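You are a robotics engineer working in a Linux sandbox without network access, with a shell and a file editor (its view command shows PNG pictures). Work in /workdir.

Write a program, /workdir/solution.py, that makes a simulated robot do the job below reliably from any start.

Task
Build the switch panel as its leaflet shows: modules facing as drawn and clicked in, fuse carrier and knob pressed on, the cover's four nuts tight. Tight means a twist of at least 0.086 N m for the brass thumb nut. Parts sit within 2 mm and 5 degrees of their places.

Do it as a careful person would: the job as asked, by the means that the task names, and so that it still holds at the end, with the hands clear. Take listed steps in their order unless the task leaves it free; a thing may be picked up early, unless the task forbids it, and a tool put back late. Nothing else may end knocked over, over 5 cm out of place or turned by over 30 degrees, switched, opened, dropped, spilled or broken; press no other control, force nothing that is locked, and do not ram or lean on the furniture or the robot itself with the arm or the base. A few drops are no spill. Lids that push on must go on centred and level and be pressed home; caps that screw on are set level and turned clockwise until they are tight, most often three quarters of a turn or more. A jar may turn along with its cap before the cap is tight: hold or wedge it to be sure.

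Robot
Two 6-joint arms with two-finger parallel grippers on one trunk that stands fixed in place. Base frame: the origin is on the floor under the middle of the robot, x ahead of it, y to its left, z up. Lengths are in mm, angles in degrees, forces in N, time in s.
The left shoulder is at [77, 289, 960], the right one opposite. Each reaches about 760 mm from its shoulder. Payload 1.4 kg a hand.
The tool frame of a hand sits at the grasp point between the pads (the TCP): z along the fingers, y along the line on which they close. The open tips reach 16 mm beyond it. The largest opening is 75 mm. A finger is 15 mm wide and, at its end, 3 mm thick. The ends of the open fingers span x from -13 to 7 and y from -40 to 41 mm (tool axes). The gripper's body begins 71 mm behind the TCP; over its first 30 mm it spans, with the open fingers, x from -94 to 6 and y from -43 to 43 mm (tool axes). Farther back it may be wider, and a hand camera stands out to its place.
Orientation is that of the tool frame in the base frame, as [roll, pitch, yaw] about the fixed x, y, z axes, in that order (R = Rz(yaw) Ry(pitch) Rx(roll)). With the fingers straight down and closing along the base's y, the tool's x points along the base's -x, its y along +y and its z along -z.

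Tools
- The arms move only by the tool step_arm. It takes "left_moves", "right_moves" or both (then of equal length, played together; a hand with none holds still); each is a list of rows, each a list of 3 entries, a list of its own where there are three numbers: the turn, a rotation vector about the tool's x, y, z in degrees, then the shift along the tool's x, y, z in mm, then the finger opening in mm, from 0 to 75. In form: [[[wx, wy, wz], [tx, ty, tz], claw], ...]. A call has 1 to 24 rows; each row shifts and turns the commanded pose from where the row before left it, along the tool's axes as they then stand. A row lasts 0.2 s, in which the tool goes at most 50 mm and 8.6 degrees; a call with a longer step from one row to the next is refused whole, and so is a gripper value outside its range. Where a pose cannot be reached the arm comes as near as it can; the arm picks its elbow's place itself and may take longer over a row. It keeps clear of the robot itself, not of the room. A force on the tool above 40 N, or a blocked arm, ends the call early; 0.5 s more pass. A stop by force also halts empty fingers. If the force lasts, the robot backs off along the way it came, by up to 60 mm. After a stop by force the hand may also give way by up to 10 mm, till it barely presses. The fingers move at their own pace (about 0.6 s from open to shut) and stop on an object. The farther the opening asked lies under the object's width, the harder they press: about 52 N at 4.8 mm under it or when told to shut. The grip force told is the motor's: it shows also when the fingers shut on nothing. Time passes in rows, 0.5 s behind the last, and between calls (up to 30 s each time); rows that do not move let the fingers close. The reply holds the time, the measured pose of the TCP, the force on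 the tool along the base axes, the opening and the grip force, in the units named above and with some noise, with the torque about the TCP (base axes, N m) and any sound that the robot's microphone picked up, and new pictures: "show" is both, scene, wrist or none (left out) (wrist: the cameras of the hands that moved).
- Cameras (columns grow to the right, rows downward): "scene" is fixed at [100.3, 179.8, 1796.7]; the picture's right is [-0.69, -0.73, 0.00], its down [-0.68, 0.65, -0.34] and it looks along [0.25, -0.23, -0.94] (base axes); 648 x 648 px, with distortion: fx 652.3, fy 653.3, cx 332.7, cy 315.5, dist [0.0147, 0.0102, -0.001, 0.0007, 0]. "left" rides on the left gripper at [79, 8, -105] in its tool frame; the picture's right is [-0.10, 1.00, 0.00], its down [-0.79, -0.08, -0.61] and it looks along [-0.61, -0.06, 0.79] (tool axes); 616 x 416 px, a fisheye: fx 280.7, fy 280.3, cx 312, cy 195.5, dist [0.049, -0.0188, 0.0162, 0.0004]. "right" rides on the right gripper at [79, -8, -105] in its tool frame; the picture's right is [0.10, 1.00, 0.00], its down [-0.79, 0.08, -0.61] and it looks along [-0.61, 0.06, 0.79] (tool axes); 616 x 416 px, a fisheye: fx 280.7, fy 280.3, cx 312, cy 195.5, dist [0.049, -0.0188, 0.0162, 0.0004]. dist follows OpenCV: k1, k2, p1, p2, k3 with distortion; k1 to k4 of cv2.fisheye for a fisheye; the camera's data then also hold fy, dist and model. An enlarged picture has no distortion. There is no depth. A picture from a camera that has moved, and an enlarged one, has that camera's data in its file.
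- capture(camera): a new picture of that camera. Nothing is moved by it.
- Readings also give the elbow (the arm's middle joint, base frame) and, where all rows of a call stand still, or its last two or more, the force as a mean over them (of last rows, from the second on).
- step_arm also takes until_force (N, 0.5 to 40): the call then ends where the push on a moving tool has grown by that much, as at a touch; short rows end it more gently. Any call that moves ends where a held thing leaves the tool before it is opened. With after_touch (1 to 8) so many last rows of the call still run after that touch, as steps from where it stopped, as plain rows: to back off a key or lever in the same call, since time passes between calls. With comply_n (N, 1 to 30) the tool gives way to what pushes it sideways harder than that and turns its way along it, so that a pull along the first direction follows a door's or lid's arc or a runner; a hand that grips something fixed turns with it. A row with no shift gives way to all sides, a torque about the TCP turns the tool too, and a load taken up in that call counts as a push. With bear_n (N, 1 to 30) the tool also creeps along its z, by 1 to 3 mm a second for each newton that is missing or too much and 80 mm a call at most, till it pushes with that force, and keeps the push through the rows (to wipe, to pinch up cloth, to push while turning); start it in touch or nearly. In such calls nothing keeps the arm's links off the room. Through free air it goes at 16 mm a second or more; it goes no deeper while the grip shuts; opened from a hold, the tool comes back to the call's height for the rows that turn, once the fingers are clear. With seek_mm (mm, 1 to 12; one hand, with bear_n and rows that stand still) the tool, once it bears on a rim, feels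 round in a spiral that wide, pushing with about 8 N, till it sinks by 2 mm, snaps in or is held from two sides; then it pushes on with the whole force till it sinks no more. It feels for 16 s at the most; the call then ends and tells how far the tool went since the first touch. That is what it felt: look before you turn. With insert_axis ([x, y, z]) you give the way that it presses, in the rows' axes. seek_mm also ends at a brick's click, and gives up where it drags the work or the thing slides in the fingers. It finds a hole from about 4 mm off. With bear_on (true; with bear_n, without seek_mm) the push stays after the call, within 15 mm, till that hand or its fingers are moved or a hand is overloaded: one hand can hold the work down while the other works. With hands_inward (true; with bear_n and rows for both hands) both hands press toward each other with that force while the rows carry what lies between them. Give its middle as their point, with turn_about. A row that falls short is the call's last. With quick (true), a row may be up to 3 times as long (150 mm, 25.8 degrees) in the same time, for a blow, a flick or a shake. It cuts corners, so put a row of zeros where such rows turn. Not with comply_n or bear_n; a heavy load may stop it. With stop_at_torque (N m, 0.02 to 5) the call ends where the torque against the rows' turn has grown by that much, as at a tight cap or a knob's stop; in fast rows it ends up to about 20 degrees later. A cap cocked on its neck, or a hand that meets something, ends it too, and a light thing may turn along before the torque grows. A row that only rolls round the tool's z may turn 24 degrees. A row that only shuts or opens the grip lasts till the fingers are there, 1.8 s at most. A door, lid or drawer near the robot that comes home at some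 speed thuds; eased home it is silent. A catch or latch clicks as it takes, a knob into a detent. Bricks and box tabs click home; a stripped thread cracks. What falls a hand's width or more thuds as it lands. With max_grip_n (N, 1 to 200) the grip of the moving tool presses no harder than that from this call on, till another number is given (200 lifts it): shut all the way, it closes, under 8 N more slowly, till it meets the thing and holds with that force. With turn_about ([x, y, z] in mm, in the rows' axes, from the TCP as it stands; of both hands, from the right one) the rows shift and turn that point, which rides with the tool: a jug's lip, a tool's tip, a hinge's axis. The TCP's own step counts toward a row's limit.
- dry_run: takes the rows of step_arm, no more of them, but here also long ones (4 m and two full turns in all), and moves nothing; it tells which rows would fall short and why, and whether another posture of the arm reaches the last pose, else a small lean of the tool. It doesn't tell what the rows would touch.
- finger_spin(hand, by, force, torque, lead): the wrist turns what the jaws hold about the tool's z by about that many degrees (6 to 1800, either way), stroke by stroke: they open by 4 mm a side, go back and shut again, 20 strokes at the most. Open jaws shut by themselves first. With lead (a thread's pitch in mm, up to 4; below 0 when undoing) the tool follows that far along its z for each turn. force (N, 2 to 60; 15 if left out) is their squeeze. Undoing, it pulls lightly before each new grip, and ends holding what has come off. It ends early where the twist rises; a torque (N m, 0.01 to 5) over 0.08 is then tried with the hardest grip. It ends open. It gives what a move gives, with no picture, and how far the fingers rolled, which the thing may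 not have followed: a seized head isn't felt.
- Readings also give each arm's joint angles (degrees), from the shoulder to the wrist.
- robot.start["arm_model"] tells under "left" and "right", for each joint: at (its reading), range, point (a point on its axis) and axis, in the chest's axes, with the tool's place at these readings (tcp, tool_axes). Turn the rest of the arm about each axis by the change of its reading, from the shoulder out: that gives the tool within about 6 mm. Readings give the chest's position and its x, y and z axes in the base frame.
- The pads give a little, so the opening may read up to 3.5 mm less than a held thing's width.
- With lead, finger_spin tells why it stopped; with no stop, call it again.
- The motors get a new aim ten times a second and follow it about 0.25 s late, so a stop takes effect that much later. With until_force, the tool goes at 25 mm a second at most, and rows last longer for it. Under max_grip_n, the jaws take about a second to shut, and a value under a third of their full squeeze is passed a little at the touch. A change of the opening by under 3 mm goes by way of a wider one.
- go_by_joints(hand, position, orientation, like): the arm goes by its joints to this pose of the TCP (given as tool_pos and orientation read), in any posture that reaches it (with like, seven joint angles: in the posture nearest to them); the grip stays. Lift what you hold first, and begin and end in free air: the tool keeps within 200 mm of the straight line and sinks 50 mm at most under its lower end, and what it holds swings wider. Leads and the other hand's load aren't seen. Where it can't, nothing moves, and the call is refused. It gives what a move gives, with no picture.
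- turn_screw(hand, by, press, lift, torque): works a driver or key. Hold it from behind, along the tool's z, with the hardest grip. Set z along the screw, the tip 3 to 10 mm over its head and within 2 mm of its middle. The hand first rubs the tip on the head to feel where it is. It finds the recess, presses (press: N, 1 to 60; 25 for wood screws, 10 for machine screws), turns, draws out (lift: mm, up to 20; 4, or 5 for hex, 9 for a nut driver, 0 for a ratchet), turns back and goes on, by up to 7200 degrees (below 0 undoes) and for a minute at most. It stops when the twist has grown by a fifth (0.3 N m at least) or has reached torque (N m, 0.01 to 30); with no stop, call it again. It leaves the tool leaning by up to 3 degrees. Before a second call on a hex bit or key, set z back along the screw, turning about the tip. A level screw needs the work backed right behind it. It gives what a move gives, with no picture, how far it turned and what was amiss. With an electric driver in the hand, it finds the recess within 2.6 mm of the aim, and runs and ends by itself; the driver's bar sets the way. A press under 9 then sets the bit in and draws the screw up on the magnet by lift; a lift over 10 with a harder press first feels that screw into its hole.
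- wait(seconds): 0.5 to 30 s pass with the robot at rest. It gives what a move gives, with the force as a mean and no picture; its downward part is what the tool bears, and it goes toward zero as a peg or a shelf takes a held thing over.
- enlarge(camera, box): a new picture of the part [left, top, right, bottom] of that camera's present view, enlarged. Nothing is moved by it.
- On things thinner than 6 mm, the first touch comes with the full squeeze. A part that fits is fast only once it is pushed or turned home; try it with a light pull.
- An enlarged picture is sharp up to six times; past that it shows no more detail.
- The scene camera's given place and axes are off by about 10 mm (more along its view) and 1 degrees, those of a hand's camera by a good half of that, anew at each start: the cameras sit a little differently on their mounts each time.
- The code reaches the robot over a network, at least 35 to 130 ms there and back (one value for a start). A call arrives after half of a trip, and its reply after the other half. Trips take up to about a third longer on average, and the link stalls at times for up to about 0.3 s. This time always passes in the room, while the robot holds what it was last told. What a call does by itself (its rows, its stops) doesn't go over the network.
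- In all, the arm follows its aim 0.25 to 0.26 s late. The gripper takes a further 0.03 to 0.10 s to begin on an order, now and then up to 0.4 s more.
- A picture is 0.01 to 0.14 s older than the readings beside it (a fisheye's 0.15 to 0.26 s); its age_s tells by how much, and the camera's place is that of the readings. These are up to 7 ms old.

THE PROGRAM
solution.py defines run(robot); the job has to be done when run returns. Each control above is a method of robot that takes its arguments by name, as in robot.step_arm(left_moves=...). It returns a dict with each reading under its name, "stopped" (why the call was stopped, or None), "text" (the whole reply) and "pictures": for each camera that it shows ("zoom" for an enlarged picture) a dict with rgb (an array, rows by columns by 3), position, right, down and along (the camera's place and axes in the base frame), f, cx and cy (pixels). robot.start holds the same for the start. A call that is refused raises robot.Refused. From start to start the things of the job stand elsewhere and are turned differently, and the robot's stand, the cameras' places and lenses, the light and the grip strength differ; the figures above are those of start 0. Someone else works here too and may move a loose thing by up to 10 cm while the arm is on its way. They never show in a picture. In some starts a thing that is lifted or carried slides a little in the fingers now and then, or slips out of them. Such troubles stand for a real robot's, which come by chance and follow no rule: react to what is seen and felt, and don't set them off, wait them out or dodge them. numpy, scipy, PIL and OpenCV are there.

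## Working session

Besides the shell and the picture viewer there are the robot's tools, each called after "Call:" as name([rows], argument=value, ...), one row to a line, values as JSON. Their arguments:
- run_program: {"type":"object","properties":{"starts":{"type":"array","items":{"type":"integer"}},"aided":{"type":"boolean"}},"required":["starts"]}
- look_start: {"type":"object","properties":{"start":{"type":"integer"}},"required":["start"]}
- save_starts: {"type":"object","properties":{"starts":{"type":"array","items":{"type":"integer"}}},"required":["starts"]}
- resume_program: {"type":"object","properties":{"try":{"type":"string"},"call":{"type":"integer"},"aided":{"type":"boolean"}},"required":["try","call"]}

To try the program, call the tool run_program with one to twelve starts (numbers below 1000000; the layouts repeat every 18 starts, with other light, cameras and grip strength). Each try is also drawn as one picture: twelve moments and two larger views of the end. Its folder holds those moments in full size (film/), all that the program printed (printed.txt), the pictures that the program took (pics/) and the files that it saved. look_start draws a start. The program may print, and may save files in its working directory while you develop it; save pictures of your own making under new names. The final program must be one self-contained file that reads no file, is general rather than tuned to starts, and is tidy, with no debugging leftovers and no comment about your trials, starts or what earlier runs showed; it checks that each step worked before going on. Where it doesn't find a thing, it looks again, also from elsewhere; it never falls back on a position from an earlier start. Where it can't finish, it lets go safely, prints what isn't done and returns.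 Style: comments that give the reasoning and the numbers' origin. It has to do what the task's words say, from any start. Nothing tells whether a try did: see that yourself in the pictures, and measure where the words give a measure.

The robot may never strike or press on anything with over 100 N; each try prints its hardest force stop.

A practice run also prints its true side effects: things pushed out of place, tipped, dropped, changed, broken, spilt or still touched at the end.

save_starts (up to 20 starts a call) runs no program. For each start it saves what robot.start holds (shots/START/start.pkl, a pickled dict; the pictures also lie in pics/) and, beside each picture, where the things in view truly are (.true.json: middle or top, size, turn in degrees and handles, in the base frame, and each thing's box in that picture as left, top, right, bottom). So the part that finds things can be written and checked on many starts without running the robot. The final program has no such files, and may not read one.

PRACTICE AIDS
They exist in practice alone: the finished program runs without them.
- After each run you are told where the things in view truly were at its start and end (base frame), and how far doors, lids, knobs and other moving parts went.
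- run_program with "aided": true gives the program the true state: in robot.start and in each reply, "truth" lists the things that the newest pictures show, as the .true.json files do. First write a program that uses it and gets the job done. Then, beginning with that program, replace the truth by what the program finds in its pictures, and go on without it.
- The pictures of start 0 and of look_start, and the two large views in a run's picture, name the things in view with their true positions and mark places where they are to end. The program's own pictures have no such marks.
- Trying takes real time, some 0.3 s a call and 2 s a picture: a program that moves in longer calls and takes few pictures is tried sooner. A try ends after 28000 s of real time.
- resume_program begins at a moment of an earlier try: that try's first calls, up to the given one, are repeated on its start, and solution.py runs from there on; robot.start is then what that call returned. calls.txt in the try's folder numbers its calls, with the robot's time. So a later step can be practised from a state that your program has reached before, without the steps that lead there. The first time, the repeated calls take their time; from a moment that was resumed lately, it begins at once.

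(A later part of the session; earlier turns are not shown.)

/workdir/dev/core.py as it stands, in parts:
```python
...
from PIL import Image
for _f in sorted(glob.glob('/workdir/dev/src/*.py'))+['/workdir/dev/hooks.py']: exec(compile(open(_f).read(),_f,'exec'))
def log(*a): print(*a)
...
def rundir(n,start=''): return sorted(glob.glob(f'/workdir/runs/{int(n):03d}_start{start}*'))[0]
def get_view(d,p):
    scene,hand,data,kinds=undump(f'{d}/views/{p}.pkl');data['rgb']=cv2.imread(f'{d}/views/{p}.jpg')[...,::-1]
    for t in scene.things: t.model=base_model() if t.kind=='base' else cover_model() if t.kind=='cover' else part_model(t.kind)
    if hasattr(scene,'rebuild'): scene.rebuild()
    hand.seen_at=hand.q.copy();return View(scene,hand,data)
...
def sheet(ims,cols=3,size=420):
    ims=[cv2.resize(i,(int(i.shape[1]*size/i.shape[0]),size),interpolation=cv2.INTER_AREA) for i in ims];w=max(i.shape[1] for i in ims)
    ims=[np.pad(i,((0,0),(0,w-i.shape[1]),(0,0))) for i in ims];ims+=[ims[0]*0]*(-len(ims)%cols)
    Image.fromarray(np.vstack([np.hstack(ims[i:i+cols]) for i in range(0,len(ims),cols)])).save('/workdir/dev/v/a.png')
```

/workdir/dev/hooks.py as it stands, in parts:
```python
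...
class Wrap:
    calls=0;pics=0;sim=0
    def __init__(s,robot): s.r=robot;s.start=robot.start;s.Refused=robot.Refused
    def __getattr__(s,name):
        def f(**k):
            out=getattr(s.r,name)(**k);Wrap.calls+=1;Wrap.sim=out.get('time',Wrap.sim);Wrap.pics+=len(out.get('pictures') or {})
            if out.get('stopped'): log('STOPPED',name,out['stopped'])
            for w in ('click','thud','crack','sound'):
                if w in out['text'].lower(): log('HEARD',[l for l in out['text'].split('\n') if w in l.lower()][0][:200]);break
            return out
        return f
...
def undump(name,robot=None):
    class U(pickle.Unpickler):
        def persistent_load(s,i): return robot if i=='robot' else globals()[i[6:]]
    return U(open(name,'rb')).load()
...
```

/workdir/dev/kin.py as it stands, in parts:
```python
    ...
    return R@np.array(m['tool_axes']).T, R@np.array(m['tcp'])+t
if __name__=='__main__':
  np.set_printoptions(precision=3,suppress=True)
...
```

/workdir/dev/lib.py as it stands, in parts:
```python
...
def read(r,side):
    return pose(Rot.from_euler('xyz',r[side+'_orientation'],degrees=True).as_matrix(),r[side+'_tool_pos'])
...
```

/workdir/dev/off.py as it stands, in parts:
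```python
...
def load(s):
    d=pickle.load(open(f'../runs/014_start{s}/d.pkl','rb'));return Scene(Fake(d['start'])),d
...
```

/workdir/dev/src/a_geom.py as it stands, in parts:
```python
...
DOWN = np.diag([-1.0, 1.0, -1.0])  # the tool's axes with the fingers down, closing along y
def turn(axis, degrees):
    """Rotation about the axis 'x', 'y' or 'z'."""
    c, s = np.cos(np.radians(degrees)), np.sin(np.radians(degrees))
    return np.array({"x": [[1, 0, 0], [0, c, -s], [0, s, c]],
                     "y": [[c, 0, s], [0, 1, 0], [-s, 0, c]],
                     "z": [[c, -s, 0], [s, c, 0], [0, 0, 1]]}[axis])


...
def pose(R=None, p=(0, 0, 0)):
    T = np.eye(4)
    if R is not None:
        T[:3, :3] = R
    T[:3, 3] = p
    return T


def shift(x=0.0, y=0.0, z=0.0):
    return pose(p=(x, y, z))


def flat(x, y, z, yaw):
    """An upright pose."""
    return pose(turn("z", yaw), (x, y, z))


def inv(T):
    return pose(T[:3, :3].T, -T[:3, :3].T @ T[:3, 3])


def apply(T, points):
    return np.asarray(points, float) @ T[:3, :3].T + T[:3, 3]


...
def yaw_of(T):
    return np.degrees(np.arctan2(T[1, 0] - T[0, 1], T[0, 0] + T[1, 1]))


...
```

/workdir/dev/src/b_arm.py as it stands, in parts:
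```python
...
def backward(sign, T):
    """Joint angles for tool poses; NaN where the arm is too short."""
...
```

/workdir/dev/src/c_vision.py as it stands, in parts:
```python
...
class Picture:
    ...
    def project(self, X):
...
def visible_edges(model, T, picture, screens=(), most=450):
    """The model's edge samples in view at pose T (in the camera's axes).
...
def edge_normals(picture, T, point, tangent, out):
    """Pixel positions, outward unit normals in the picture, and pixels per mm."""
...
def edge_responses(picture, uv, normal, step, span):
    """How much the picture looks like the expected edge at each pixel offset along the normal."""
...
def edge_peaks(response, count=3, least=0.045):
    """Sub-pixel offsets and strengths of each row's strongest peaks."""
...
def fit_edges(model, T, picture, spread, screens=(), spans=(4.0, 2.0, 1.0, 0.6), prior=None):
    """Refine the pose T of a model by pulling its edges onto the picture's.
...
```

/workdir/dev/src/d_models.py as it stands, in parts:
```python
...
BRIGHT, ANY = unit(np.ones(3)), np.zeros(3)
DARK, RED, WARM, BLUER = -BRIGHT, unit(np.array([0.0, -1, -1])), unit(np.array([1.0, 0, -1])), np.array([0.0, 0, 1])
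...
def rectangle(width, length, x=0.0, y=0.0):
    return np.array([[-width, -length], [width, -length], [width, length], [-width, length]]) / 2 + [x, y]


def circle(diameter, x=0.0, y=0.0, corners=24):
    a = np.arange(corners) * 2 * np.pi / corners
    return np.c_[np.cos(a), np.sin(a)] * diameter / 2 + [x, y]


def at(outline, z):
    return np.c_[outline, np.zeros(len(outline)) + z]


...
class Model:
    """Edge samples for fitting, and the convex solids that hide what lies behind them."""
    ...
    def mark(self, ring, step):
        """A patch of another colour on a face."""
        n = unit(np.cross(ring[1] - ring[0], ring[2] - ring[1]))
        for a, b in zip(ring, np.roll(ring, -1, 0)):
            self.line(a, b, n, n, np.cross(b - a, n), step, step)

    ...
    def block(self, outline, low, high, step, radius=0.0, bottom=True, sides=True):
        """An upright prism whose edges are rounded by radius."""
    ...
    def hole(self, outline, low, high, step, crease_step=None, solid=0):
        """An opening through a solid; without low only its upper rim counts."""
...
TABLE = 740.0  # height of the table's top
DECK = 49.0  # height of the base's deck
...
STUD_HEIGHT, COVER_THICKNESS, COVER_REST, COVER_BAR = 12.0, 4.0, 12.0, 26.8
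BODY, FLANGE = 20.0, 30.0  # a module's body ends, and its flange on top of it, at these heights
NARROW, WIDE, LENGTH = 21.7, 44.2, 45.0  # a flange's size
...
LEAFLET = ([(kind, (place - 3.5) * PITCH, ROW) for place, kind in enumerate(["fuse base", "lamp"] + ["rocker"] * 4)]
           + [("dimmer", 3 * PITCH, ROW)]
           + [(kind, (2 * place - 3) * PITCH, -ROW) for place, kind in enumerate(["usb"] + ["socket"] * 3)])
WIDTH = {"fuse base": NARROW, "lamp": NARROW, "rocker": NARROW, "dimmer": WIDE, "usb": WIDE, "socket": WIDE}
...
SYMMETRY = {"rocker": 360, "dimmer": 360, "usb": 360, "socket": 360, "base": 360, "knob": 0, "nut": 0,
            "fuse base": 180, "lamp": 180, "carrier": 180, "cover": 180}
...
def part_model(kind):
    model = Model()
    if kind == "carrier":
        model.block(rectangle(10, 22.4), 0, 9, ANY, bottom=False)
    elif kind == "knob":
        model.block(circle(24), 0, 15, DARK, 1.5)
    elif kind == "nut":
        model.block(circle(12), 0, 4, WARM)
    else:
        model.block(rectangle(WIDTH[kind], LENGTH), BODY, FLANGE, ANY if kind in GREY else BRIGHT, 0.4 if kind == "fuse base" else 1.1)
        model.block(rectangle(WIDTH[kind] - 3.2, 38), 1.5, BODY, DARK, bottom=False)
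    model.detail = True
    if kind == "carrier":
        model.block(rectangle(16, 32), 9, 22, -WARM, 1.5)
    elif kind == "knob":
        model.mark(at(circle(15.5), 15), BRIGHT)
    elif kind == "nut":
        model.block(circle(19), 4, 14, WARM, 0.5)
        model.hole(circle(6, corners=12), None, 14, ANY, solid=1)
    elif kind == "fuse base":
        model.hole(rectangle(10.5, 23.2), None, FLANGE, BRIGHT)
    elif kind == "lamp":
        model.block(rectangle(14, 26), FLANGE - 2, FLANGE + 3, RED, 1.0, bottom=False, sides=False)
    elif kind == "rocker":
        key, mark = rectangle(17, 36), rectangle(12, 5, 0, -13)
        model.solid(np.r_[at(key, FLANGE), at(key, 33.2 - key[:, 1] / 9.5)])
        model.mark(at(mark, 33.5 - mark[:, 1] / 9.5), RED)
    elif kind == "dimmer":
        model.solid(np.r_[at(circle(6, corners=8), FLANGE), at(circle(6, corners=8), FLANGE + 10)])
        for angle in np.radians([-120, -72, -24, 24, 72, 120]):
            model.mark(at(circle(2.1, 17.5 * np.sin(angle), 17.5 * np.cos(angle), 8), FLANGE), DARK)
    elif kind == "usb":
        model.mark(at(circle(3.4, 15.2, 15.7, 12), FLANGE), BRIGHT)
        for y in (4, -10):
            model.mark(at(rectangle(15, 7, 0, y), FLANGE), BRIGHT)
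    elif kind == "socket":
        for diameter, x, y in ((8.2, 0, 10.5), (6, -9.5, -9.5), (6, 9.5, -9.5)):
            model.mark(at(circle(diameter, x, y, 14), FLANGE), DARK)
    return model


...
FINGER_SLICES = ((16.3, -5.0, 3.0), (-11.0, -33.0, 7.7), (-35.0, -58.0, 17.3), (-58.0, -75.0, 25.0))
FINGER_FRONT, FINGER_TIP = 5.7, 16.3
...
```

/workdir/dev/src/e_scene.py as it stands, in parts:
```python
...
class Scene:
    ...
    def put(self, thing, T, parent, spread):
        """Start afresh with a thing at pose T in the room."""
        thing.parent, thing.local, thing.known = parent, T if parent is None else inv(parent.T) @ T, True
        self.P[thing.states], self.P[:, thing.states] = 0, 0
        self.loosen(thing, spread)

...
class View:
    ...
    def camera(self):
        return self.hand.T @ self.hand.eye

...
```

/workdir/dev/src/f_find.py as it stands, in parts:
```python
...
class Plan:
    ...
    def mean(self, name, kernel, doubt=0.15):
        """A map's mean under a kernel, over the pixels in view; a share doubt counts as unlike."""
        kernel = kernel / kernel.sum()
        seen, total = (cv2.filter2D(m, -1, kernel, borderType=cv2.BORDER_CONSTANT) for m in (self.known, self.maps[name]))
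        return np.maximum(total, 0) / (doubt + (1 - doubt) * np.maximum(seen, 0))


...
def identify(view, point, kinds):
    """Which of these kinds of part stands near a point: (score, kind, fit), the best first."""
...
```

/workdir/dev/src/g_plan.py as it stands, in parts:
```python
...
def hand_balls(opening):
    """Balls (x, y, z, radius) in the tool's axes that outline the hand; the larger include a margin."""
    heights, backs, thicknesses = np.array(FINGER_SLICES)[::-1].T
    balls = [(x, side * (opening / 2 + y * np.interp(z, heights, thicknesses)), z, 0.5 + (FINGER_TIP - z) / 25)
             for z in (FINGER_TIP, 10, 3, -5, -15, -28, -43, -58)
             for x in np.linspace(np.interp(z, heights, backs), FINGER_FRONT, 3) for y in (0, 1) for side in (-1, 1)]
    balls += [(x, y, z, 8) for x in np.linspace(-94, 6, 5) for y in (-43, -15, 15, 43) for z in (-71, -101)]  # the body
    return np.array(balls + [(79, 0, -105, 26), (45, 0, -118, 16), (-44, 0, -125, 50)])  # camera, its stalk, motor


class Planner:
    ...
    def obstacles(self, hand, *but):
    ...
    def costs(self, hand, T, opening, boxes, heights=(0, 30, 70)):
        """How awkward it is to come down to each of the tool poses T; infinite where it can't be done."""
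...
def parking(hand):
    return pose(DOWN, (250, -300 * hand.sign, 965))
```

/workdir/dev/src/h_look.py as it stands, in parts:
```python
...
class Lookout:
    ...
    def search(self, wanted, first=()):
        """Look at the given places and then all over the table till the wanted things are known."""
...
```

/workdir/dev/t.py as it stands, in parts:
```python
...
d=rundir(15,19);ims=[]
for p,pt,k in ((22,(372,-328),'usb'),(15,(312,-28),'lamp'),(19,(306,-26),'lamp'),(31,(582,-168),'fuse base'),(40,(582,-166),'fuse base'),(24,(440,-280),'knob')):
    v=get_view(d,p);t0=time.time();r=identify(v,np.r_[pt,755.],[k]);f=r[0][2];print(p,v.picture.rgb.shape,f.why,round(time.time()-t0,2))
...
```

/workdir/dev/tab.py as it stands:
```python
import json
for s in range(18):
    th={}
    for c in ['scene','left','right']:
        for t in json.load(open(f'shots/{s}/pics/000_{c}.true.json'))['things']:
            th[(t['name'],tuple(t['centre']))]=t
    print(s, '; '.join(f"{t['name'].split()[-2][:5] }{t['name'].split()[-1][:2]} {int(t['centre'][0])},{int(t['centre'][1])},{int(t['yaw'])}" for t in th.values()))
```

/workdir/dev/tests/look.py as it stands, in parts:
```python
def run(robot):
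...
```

View /workdir/dev/v/a.png

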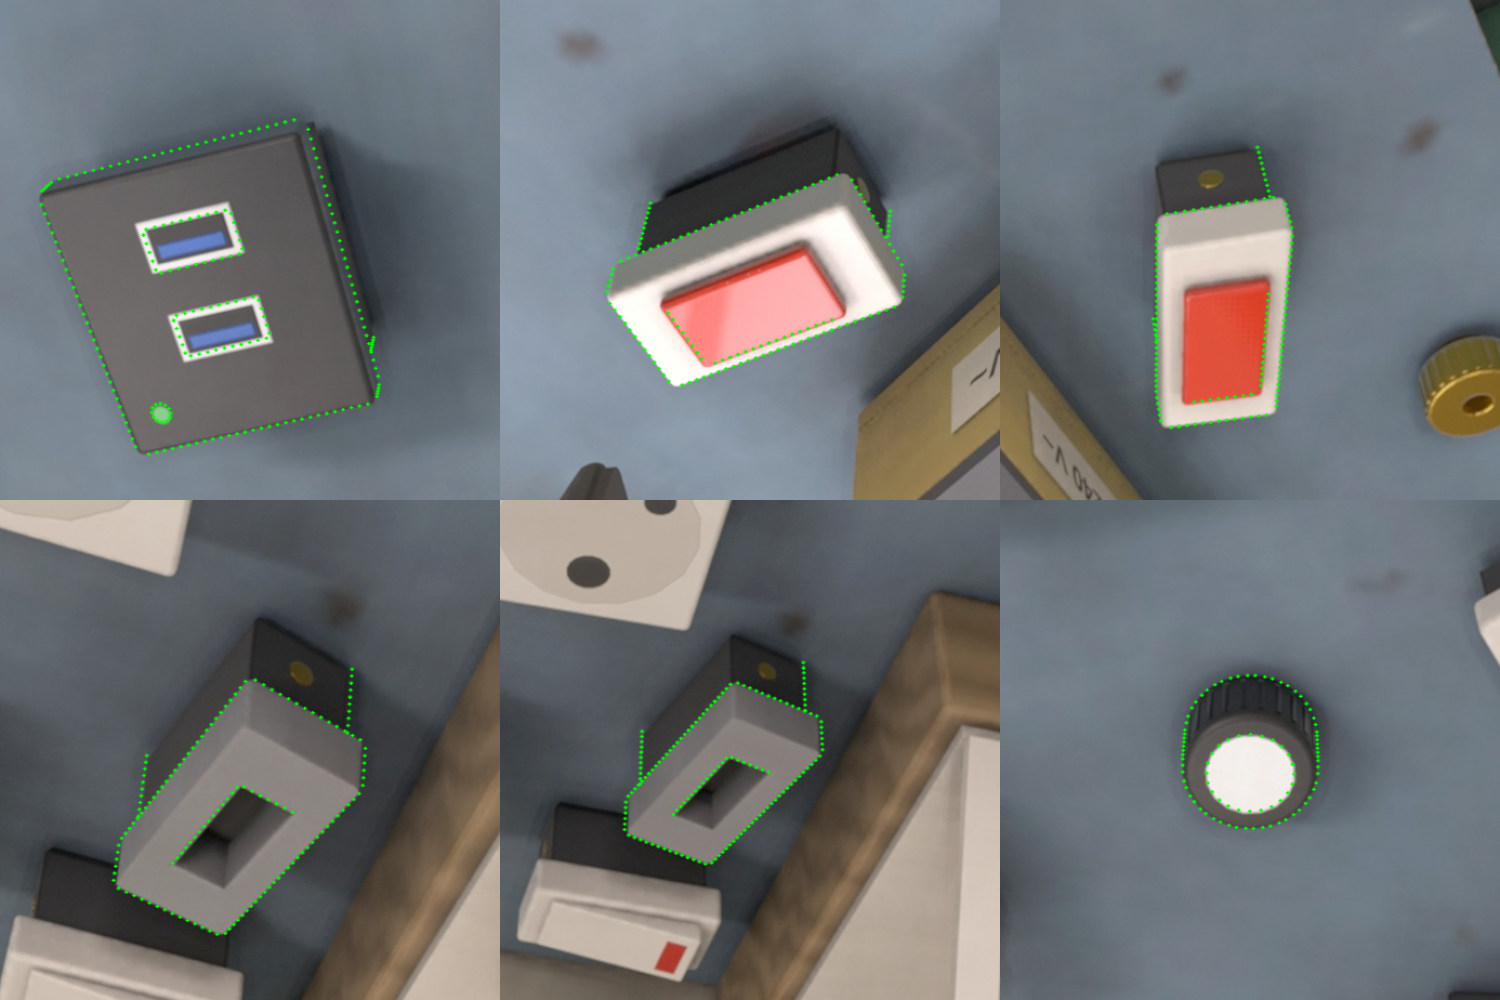

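```bash
cd /workdir/dev; cat > refine.py <<'E'
from core import *
import re
def module(W,L,r,step,lo=20):
    m=Model();m.block(rectangle(W,L),lo,30,step,r);return m
def usb(W=44.2,L=45,r=1.1,pw=17,ph=9,y1=4,y2=-10,lx=15.2,ly=15.7,ld=3.4):
    m=module(W,L,r,ANY);m.mark(at(circle(ld,lx,ly,12),30),BRIGHT)
    for y in (y1,y2): m.mark(at(rectangle(pw,ph,0,y),30.2),BRIGHT)
    return m
def lamp(w=15,l=27,lo=29.5,hi=33,r=0.8):
    m=module(21.7,45,1.1,BRIGHT);m.block(rectangle(w,l),lo,hi,RED,r,sides=False);return m
def fuse(W=21.7,L=45,r=0.4,w=10.5,l=23.2,lo=20):
    m=module(W,L,r,ANY,lo);m.mark(at(rectangle(w,l),30),DARK);return m
def knob(D=24,h=15,r=1.5,d=15.5,z=15):
    m=Model();m.block(circle(D),0,h,DARK,r);m.mark(at(circle(d),z),BRIGHT);return m
def quality(m,T,pic):
    f=fit_edges(m,T,pic,(3,3,3,1,1,3),(),(1.0,0.6));P,t,o,s,_=visible_edges(m,f.T,pic);uv,n,sc=edge_normals(pic,f.T,P,t,o)
    off,st=edge_peaks(edge_responses(pic,uv,n,s,8));return np.where(st>0,np.exp(-(off/sc[:,None]/.25)**2/2),0).max(1).mean(),f.T
def collect(kind,xy):
    out=[]
    for start,(x,y) in xy.items():
        d=rundir(15,start)
        for l in open(d+'/log.txt'):
            g=re.search(r'p(\d+)\] ident \[ *([-\d.]+) +([-\d.]+)',l)
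            if g and np.hypot(float(g[2])-x,float(g[3])-y)<14 and sum(o[2]==start for o in out)<4:
                v=get_view(d,g[1]);r=identify(v,np.array([float(g[2]),float(g[3]),755]),[kind])
                if r and r[0][2].share>.55: out.append([v.picture,r[0][2].T,start])
    return out
kind,fn,xy={'usb':('usb',usb,{19:(372,-334),22:(664,-229)}),'lamp':('lamp',lamp,{19:(307,-25),22:(529,-164)}),'fuse':('fuse base',fuse,{19:(583,-167),22:(757,-252)}),'knob':('knob',knob,{19:(442,-280),22:(600,-183)})}[sys.argv[1]]
V=collect(kind,xy);p=dict(zip(fn.__code__.co_varnames,fn.__defaults__))
for steps in((-1,-.5,0,.5,1),(-.3,0,.3),(-.15,0,.15)):
    for k in p:
        res=[]
        for s in steps:
            if k=='r' and p[k]+s<0: continue
            m=fn(**{**p,k:p[k]+s});q=[quality(m,T,pic) for pic,T,_ in V];res.append((np.mean([a for a,_ in q]),s,q))
        b=max(res,key=lambda e:e[0]);p[k]+=b[1]
        for v,(a,T) in zip(V,b[2]): v[1]=T
print(kind,len(V),round(b[0],2),{k:round(v,2) for k,v in p.items()})
E
(python3 refine.py usb; python3 refine.py knob) & (python3 refine.py lamp; python3 refine.py fuse); wait; awk '$3=="wide"&&$4=="base"' ../runs/015_start22/track.txt | head -12
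```

```text
lamp 3 0.96 {'w': 14.5, 'l': 27.15, 'lo': 28.05, 'hi': 33, 'r': 0.8}
fuse base 4 0.91 {'W': 21.7, 'L': 45.95, 'r': 0.1, 'w': 9.5, 'l': 21.9, 'lo': 18.85}
usb 8 0.91 {'W': 43.85, 'L': 44.85, 'r': 1.25, 'pw': 16.2, 'ph': 8.3, 'y1': 4.15, 'y2': -10.85, 'lx': 15.05, 'ly': 16.2, 'ld': 3.4}
knob 2 0.94 {'D': 23.45, 'h': 15.15, 'r': 2.0, 'd': 15.5, 'z': 15.45}
p10 left wide base 1 0.88 357 chi 6.7 [-2.77  1.85 -4.65  0.19  0.85 -0.91]
p12 left wide base 1 0.88 396 chi 1.8 [-2.37  1.09 -1.54 -0.31  0.04  0.29]
p13 right wide base 1 0.88 394 chi 1.6 [ 2.56  2.33 -0.22 -0.06 -0.03 -0.63]
p14 right wide base 1 0.93 419 chi 2.5 [ 0.86 -4.27 -2.69 -0.   -0.46  0.54]
p18 right wide base 1 0.95 242 chi 4.2 [ 1.96 -2.72 -3.01 -0.64 -0.03  0.68]
p29 left wide base 1 0.89 400 chi 3.5 [-4.08  1.55 -3.27 -0.11  0.79 -0.05]
p32 left wide base 1 0.77 348 chi 2.5 [ 3.39 -1.57 -0.45 -0.31 -0.23 -0.32]
p33 right wide base 1 0.91 408 chi 0.8 [ 1.25 -1.32 -2.46 -0.18 -0.31  0.08]
p34 right wide base 1 0.92 416 chi 1.3 [ 2.04 -0.   -2.79 -0.09 -0.23 -0.09]
p36 right wide base 1 0.92 206 chi 0.5 [ 1.53 -1.04 -0.23 -0.33 -0.25 -0.32]
p39 right wide base 1 0.91 409 chi 0.7 [ 1.86 -0.38 -1.71 -0.07 -0.21  0.1 ]
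p41 right wide base 1 0.88 396 chi 0.3 [-0.46 -0.12 -1.22 -0.18  0.12  0.1 ]
```

```bash
cd /workdir/dev; python3 - <<'E'
p='src/d_models.py';s=open(p).read()
s=s.replace("model.block(circle(24), 0, 15, DARK, 1.5)","model.block(circle(23.8), 0, 15.2, DARK, 2.0)")
s=s.replace("model.mark(at(circle(15.5), 15), BRIGHT)","model.mark(at(circle(15.7), 15.5), BRIGHT)")
s=s.replace("model.hole(rectangle(10.5, 23.2), None, FLANGE, BRIGHT)","model.mark(at(rectangle(9.8, 22.2), FLANGE), DARK)")
s=s.replace("model.block(rectangle(14, 26), FLANGE - 2, FLANGE + 3, RED, 1.0,","model.block(rectangle(14.5, 27.1), FLANGE - 2, FLANGE + 3, RED, 0.8,")
s=s.replace("circle(3.4, 15.2, 15.7, 12)","circle(3.4, 15.1, 16.2, 12)").replace("for y in (4, -10):","for y in (4.2, -10.9):").replace("rectangle(15, 7, 0, y)","rectangle(16.3, 8.3, 0, y)")
s=s.replace('0.4 if kind == "fuse base"','0.2 if kind == "fuse base"')
open(p,'w').write(s)
p='hooks.py';s=open(p).read()
s=s.replace("calls=0;pics=0;sim=0","calls=0;pics=0;sim=0;spent={}")
s=s.replace("out=getattr(s.r,name)(**k);","t=_time.time();out=getattr(s.r,name)(**k);e=Wrap.spent.setdefault(name,[0,0]);e[0]+=1;e[1]=round(e[1]+_time.time()-t,1)\n            if e[0]==1 and name in('capture','enlarge'): log(name,list(out))\n            ")
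open(p,'w').write(s)
E
cat >> src/g_plan.py <<'E'


# For each kind: the height down to which the fingers reach, and its size there in x and y.
GRIPS = {**{kind: (BODY + 3.5, width, LENGTH) for kind, width in WIDTH.items()},
         "carrier": (13.0, 16.0, 32.0), "knob": (5.0, 23.8, 23.8), "nut": (5.5, 19.0, 19.0), "cover": (0.0, None, COVER_BAR)}
SPREAD_OPEN = 16.0  # the fingers come down this much wider than the part


def tip_pose(x, y, z, heading, lean):
    """The tool's pose with the fingertips' lowest corner at height z and their middle over (x, y)."""
    R = turn("z", heading) @ turn("y", -lean) @ DOWN
    lowest = min((R @ [edge, 0, FINGER_TIP])[2] for edge in (FINGER_SLICES[0][1], FINGER_FRONT))
    return pose(R, np.r_[([x, y, 0] - R @ [0.3, 0, 13.0])[:2], z - lowest])


@functools.cache
def grasps(kind):
    """Tool poses in a thing's axes (heading by lean), the headings, and the width that each grips."""
    low, *sizes = GRIPS[kind]
    headings = np.arange(0, 360, 180 if kind == "cover" else 90 if SYMMETRY[kind] else 15)
    poses = np.array([[tip_pose(0, 0, low, heading, lean) for lean in Planner.LEANS] for heading in headings])
    return poses, headings, np.array([sizes[int(heading % 180 == 0)] for heading in headings])


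def grasp_costs(planner, hand, thing, T, opening=SPREAD_OPEN, heights=(0, 30, 70)):
    """The cost of each grasp on a thing at pose T."""
    poses, _, widths = grasps(thing.kind)
    boxes, cost = planner.obstacles(hand, thing), np.zeros(poses.shape[:2])
    for width in set(widths):
        cost[widths == width] = planner.costs(hand, T @ poses[widths == width], width + opening, boxes, heights)
    return cost + (Planner.LEANS / 45) ** 2


def best_grasp(kind, pick, place):
    """The grasp that is cheapest for both ends: (cost, its index, the turn that the thing ends with)."""
    headings = grasps(kind)[1]
    choices = []
    for turned in range(0, 360, SYMMETRY[kind] or headings[1]):
        total = pick + np.roll(place, -turned // headings[1], 0)
        choices.append((total.min(), np.unravel_index(total.argmin(), total.shape), turned))
    return min(choices)
E
cat > plan_test.py <<'E'
from core import *
import re,subprocess
class Fake:
    def __init__(s,start): s.start=start
START=pickle.load(open('../runs/014_start18/d.pkl','rb'))['start']
NAMES={'panelba':'base','coverpl':'cover','fuseba':'fuse base','lampmo':'lamp','rockesw':'rocker','dimmemo':'dimmer','usbmo':'usb','sockemo':'socket','fuseca':'carrier','dimmekn':'knob','thumbnu':'nut'}
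LAY=subprocess.run(['python3','dev/tab.py'],cwd='/workdir',capture_output=True,text=True).stdout.strip().split('\n')
FRONT={0:305,1:255,4:355,5:260,7:355,8:350,9:215,14:305,17:220}
def layout(n,cls=Lookout):
    job=cls(Fake(START));sc=job.scene
    for item in LAY[n].split(' ',1)[1].split('; '):
        name,v=item.split();x,y,yaw=map(float,v.split(','));t=next(t for t in sc.things if t.kind==NAMES[name] and not t.known)
        sc.put(t,flat(x,y,TABLE+(12 if t.kind=='cover' else 0),yaw)@shift(7 if t.kind=='base' else 0),None,(1,1,1,1))
    job.room.corner=np.array([FRONT.get(n,sc.base.T[0,3]-170),sc.cover.T[1,3]+115])
    for h in sc.hands: h.q=backward(h.sign,parking(h))
    return job
if __name__=='__main__':
  for n in range(int(sys.argv[1]),18,2):
    job=layout(n);sc=job.scene;P=job.planner;out=[]
    steps=[(k,shift(x,y,DECK-BODY)) for k,x,y in LEAFLET]+[('cover',shift(z=DECK)),('knob',shift(67.5,37,DECK+11)),('carrier',shift(-78.75,37,DECK+1))]
    for kind,target in steps:
        best=[]
        for part in [t for t in sc.known if t.kind==kind and t.parent is None]:
            for h in sc.hands:
                a=grasp_costs(P,h,part,part.T);b=grasp_costs(P,h,part,sc.base.T@target,6,(15,35,60))
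                best.append(best_grasp(kind,a,b)+(h.side[0],a.min(),b.min(),part))
        c=min(best,key=lambda e:e[0]);part=c[-1]
        out.append(f"{kind[:4]} {c[3]}{c[0]:.1f}/{Planner.LEANS[c[1][1]]}" if np.isfinite(c[0]) else f"{kind[:4].upper()}({min(b[4] for b in best if b[-1] is part):.1f},{min(b[5] for b in best):.1f})")
        sc.put(part,sc.base.T@target,sc.base,(1,1,1,1))
    print(n,' '.join(out))
E
python3 plan_test.py 0 > v/o0.txt & python3 plan_test.py 1 > v/o1.txt; wait; cat v/o0.txt v/o1.txt | sort -n
```

```text
0 FUSE(inf,0.0) lamp r0.1/10 rock r0.2/15 rock r0.4/20 rock r1.2/20 ROCK(0.1,0.0) DIMM(0.0,0.0) usb r1.0/30 sock r0.9/30 sock r2.1/35 SOCK(0.0,0.1) cove l3.0/40 knob r1.5/35 CARR(inf,0.1)
1 fuse r2.5/45 lamp l0.1/5 rock r2.0/40 rock r2.2/40 ROCK(0.0,0.1) ROCK(inf,0.1) DIMM(0.0,0.2) usb r1.7/40 sock r0.6/20 sock r0.2/15 sock r2.0/5 cove l3.0/40 knob r0.7/20 carr r2.7/45
2 FUSE(inf,0.0) lamp r0.7/25 rock r0.4/20 rock r0.3/15 rock r1.2/10 rock r3.9/55 dimm r0.7/10 usb r1.2/35 sock r0.1/10 sock r0.0/5 sock r0.0/0 cove l3.0/40 knob r0.4/10 CARR(inf,0.0)
3 fuse r1.9/40 lamp r1.6/40 rock r1.4/35 rock r3.6/45 ROCK(inf,1.0) ROCK(0.4,0.9) dimm r1.8/35 usb r0.7/25 sock r0.4/20 sock r0.2/15 sock r0.2/15 cove l3.0/40 knob r1.2/30 CARR(inf,0.3)
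4 FUSE(inf,0.3) lamp l3.9/55 rock r2.7/45 rock r2.8/40 ROCK(inf,1.2) ROCK(0.4,1.3) DIMM(0.0,1.1) USB(inf,0.1) sock r1.0/30 sock r0.8/25 sock r3.7/55 cove l3.0/40 knob r1.2/30 CARR(0.1,0.3)
5 fuse r0.1/0 lamp r0.0/0 rock r0.0/0 rock r0.5/-10 rock r1.0/20 ROCK(0.9,0.0) dimm r0.1/5 usb r0.1/10 sock r0.3/-10 sock r0.4/15 SOCK(inf,0.0) cove l3.0/40 knob r0.4/-5 carr r2.6/50
6 fuse r1.2/35 lamp r0.9/30 rock r1.0/25 rock r1.0/30 ROCK(1.7,0.4) ROCK(inf,0.3) dimm r0.5/20 usb r0.4/20 sock r0.2/10 sock r0.2/10 sock r1.0/0 cove l3.0/40 knob r0.5/15 carr r1.3/35
7 FUSE(0.4,0.3) lamp r2.7/50 rock r3.4/45 rock r5.2/55 ROCK(inf,1.3) rock r4.8/45 DIMM(0.0,1.1) usb l0.2/10 sock r0.9/30 sock r2.7/20 SOCK(1.2,0.1) cove l3.0/40 knob r1.2/30 carr r4.3/50
8 FUSE(inf,0.3) lamp r3.6/50 rock l1.7/35 rock r2.6/45 ROCK(0.3,1.2) ROCK(0.2,1.4) dimm r1.7/30 usb r2.0/45 sock l0.4/15 sock r0.6/25 sock r0.4/20 cove l3.0/40 KNOB(inf,0.5) CARR(inf,0.3)
9 fuse r0.9/30 lamp r0.2/15 rock r0.2/15 rock r0.2/10 rock r0.2/10 ROCK(1.1,0.1) dimm r0.6/5 usb r0.1/10 sock r0.0/5 sock r0.0/0 SOCK(inf,0.0) cove l3.0/40 knob r0.3/0 carr r0.4/20
10 fuse r2.6/50 lamp r2.1/45 rock r1.9/40 rock r2.6/40 rock r2.4/40 ROCK(inf,0.8) dimm r1.2/25 usb r1.2/35 sock r1.9/25 sock r1.2/15 sock r1.5/5 cove l3.0/40 KNOB(inf,0.3) carr r2.7/50
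11 fuse r1.4/35 lamp r1.5/30 rock r1.1/30 rock r1.2/25 rock r2.4/45 rock r3.4/50 dimm r0.3/15 usb r0.4/20 sock r0.2/10 sock r0.2/15 sock r0.3/0 cove l3.0/40 knob r0.5/15 carr r1.7/40
12 fuse r2.2/45 lamp r2.1/45 rock r1.5/35 rock r1.7/30 ROCK(inf,0.5) ROCK(0.1,0.6) dimm r1.0/20 USB(0.0,0.0) sock l0.1/10 sock r0.2/10 SOCK(0.0,0.0) cove l3.0/40 knob r1.1/25 carr r2.3/45
13 fuse r4.5/55 lamp r0.4/20 rock r0.2/15 rock r0.3/10 rock r0.6/25 rock r2.6/45 dimm r0.0/5 usb r0.1/10 sock r0.0/5 sock r0.0/0 sock r0.0/0 cove l3.0/40 knob r0.3/-5 carr r0.6/25
14 FUSE(0.0,0.0) LAMP(0.4,0.0) rock r3.2/50 ROCK(0.3,0.0) ROCK(1.8,0.1) ROCK(0.0,0.1) dimm r1.8/35 usb l1.1/30 sock l1.0/30 sock r0.6/25 sock r0.4/20 cove l3.0/40 knob r1.5/35 CARR(1.8,0.0)
15 FUSE(0.1,0.3) LAMP(0.6,0.3) rock r2.3/45 ROCK(inf,1.1) rock r4.2/-30 ROCK(0.6,1.2) dimm r2.4/45 usb r1.6/40 sock r0.9/30 sock r0.5/20 sock r0.4/15 cove l3.0/40 knob r1.4/30 CARR(0.1,0.3)
16 fuse r1.2/35 lamp r0.9/30 rock r0.7/25 rock r0.5/20 rock r0.5/15 rock r0.5/15 dimm r0.2/10 usb r0.2/15 sock r0.1/10 sock r0.0/5 sock r0.5/0 cove l3.0/40 knob r0.9/25 carr r1.2/35
17 fuse r1.2/35 lamp l0.0/0 rock r2.6/25 ROCK(1.6,0.0) rock r3.6/15 ROCK(inf,0.0) dimm r0.1/10 usb r2.1/-15 sock l0.0/0 sock r0.1/10 sock r1.7/0 cove l3.0/40 KNOB(inf,0.0) carr r1.4/35
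```

```bash
cd /workdir/dev; python3 - <<'E'
p='src/g_plan.py';s=open(p).read()
s=s.replace("[(79, 0, -105, 26), (45, 0, -118, 16), (-44, 0, -125, 50)]","[(85, -8, -113, 18), (85, 8, -113, 18), (45, 0, -118, 14), (-44, 0, -125, 50)]")
open(p,'w').write(s)
E
cat > t.py <<'E'
from plan_test import *
for n in range(18):
    job=layout(n);sc=job.scene;P=job.planner;h=sc.hands[0];order=[k for k,_,_ in LEAFLET]+['knob','carrier']
    for kind in order:
        parts=[t for t in sc.known if t.kind==kind];cs=[min(grasp_costs(P,g,t,t.T).min() for g in sc.hands) for t in parts];part=parts[int(np.argmin(cs))]
        if not np.isfinite(min(cs)):
            low,sx,sy=GRIPS[kind];res=[]
            for skew in (0,10,20,30):
              for off in (0,1):
                best=[np.inf,np.inf]
                for hd in grasps(kind)[1]:
                    w,l=(sy,sx) if hd%180==0 else (sx,sy)
                    T=np.array([part.T@flat(0,0,0,hd)@shift(-off*max(0,l/2-8)*(SYMMETRY[kind]>0))@tip_pose(0,0,low,s*skew,le) for s in (-1,1) for le in P.LEANS])
                    best=[min(best[0],P.costs(h,T,w+16,[]).min()),min(best[1],P.costs(h,T,w+16+skew*.4,P.obstacles(h,part)).min())]
                res.append('R' if not np.isfinite(best[0]) else 'C' if not np.isfinite(best[1]) else f'{best[1]:.1f}')
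            print(n,kind,part.T[:2,3].round(),round(yaw_of(part.T)),'r',round(np.hypot(part.T[0,3]-60,part.T[1,3]+300)),'wall',round(job.room.corner[0]+445-part.T[0,3]),'plinth y',round(job.room.corner[1]-680-part.T[1,3]),res)
        part.known=False
E
python3 t.py
```

```text
0 fuse base [ 690. -334.] 104 r 631 wall 60 plinth y 142 ['C', 'C', 'C', '0.1', 'C', '0.3', 'C', 'C']
0 carrier [ 672. -219.] -129 r 617 wall 78 plinth y 27 ['C', 'C', 'C', 'C', 'C', 'C', 'C', 'C']
1 rocker [ 638. -177.] -180 r 591 wall 62 plinth y 36 ['C', 'C', 'C', 'C', 'C', 'C', 'C', 'C']
2 fuse base [ 599. -365.] 44 r 543 wall 46 plinth y 148 ['C', 'C', 'C', 'C', 'C', 'C', 'C', 'C']
2 carrier [ 574. -220.] -35 r 520 wall 71 plinth y 3 ['C', 'C', 'C', 'C', 'C', 'C', 'C', 'C']
3 rocker [ 657. -259.] -85 r 598 wall 123 plinth y 14 ['C', 'C', 'C', 'C', 'C', 'C', 'C', 'C']
3 carrier [ 728. -386.] 74 r 674 wall 52 plinth y 141 ['C', '0.5', '0.4', '0.3', '0.3', '0.3', 'C', '0.3']
4 fuse base [ 761. -255.] -64 r 702 wall 39 plinth y 52 ['R', 'C', 'C', 'C', 'C', '0.5', 'C', '1.3']
4 rocker [ 743. -438.] -50 r 697 wall 57 plinth y 235 ['R', 'R', 'R', 'R', 'C', 'C', 'C', '0.9']
4 usb [ 668. -233.] 72 r 612 wall 132 plinth y 30 ['C', 'C', 'C', '1.9', '0.7', '0.1', 'C', '0.0']
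5 socket [ 638. -276.] 102 r 578 wall 67 plinth y 20 ['C', 'C', 'C', 'C', 'C', 'C', 'C', 'C']
6 rocker [ 687. -371.] 44 r 631 wall 62 plinth y 126 ['C', 'C', 'C', '1.2', 'C', '0.4', '0.3', '0.1']
7 rocker [ 698. -231.] -30 r 642 wall 102 plinth y 39 ['C', 'C', '0.4', '0.1', '0.0', '0.0', '0.3', '0.0']
8 fuse base [ 640. -210.] 88 r 587 wall 155 plinth y 10 ['C', '0.1', 'C', '0.0', '1.3', '0.0', '0.1', '0.0']
8 knob [ 741. -268.] -108 r 682 wall 54 plinth y 68 ['C', 'C', 'C', 'C', 'C', 'C', 'C', 'C']
8 carrier [ 748. -369.] 64 r 691 wall 47 plinth y 169 ['C', 'C', 'C', 'C', 'C', '0.3', '1.5', '0.3']
9 socket [ 553. -289.] 10 r 493 wall 107 plinth y 39 ['C', '1.2', 'C', '0.8', '0.1', '0.4', '0.1', '0.0']
10 rocker [ 700. -339.] 117 r 641 wall 63 plinth y 130 ['C', '0.0', '0.1', '0.0', '0.0', '0.0', '0.0', '0.0']
10 knob [ 705. -219.] -145 r 650 wall 58 plinth y 10 ['C', 'C', 'C', 'C', 'C', 'C', 'C', 'C']
12 rocker [ 670. -214.] 71 r 616 wall 75 plinth y 22 ['C', 'C', 'C', 'C', 'C', 'C', 'C', 'C']
15 rocker [ 744. -335.] -23 r 685 wall 51 plinth y 139 ['C', 'C', 'C', '1.4', '0.3', '0.0', '0.8', '0.6']
17 rocker [ 565. -166.] -76 r 522 wall 100 plinth y 8 ['C', 'C', 'C', 'C', 'C', 'C', 'C', 'C']
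17 knob [ 615. -237.] -2 r 559 wall 50 plinth y 79 ['C', 'C', 'C', 'C', 'C', 'C', 'C', 'C']
```

```bash
cd /workdir/dev; cat >> core.py <<'E'
def draw_boxes(v,im,boxes,clip):
    for T,h in boxes:
        c=np.array(list(itertools.product((-1,1),repeat=3)))*h
        for a in c:
            for e in c:
                if (a!=e).sum()==1:
                    P=apply(T,np.linspace(a,e,500));P=P[(P[:,2]>739)&(P[:,0]<clip)];X=apply(inv(v.camera),P);X=X[X[:,2]>0]
                    for u in v.picture.project(X):
                        if 0<=u[0]<im.shape[1] and 0<=u[1]<im.shape[0]: im[int(u[1]),int(u[0])]=(255,255,0)
    return im
E
cat > t.py <<'E'
from core import *
d=rundir(15,19);job=undump(glob.glob(d+'/job_*')[0]);print(job.room.corner)
L=[]
for f in glob.glob(d+'/views/*.pkl'):
    p=f.split('/')[-1][:-4];v=get_view(d,p)
    if v.picture.dist is not None and v.hand.side=='right': L.append((v.camera[0,3],p,v.camera[:3,3].round(),v.camera[:3,2].round(2)))
L.sort(key=lambda e:-e[0]);print([(l[1],l[2].tolist()) for l in L[:8]])
ims=[]
for p in [L[0][1],L[2][1],'25','30']:
    v=get_view(d,p);ims.append(draw_boxes(v,(255*(v.picture.rgb/255.)**.7).astype(np.uint8),job.room.boxes()[1:],job.room.corner[0]+446))
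sheet(ims,2,600)
E
python3 t.py
```

```text
[255. 535.]
[('190', [479.0, -299.0, 990.0]), ('199', [471.0, -469.0, 958.0]), ('192', [470.0, -394.0, 987.0]), ('111', [459.0, -411.0, 986.0]), ('112', [455.0, -273.0, 985.0]), ('194', [449.0, -501.0, 915.0]), ('163', [440.0, -215.0, 988.0]), ('184', [435.0, -436.0, 986.0])]
```

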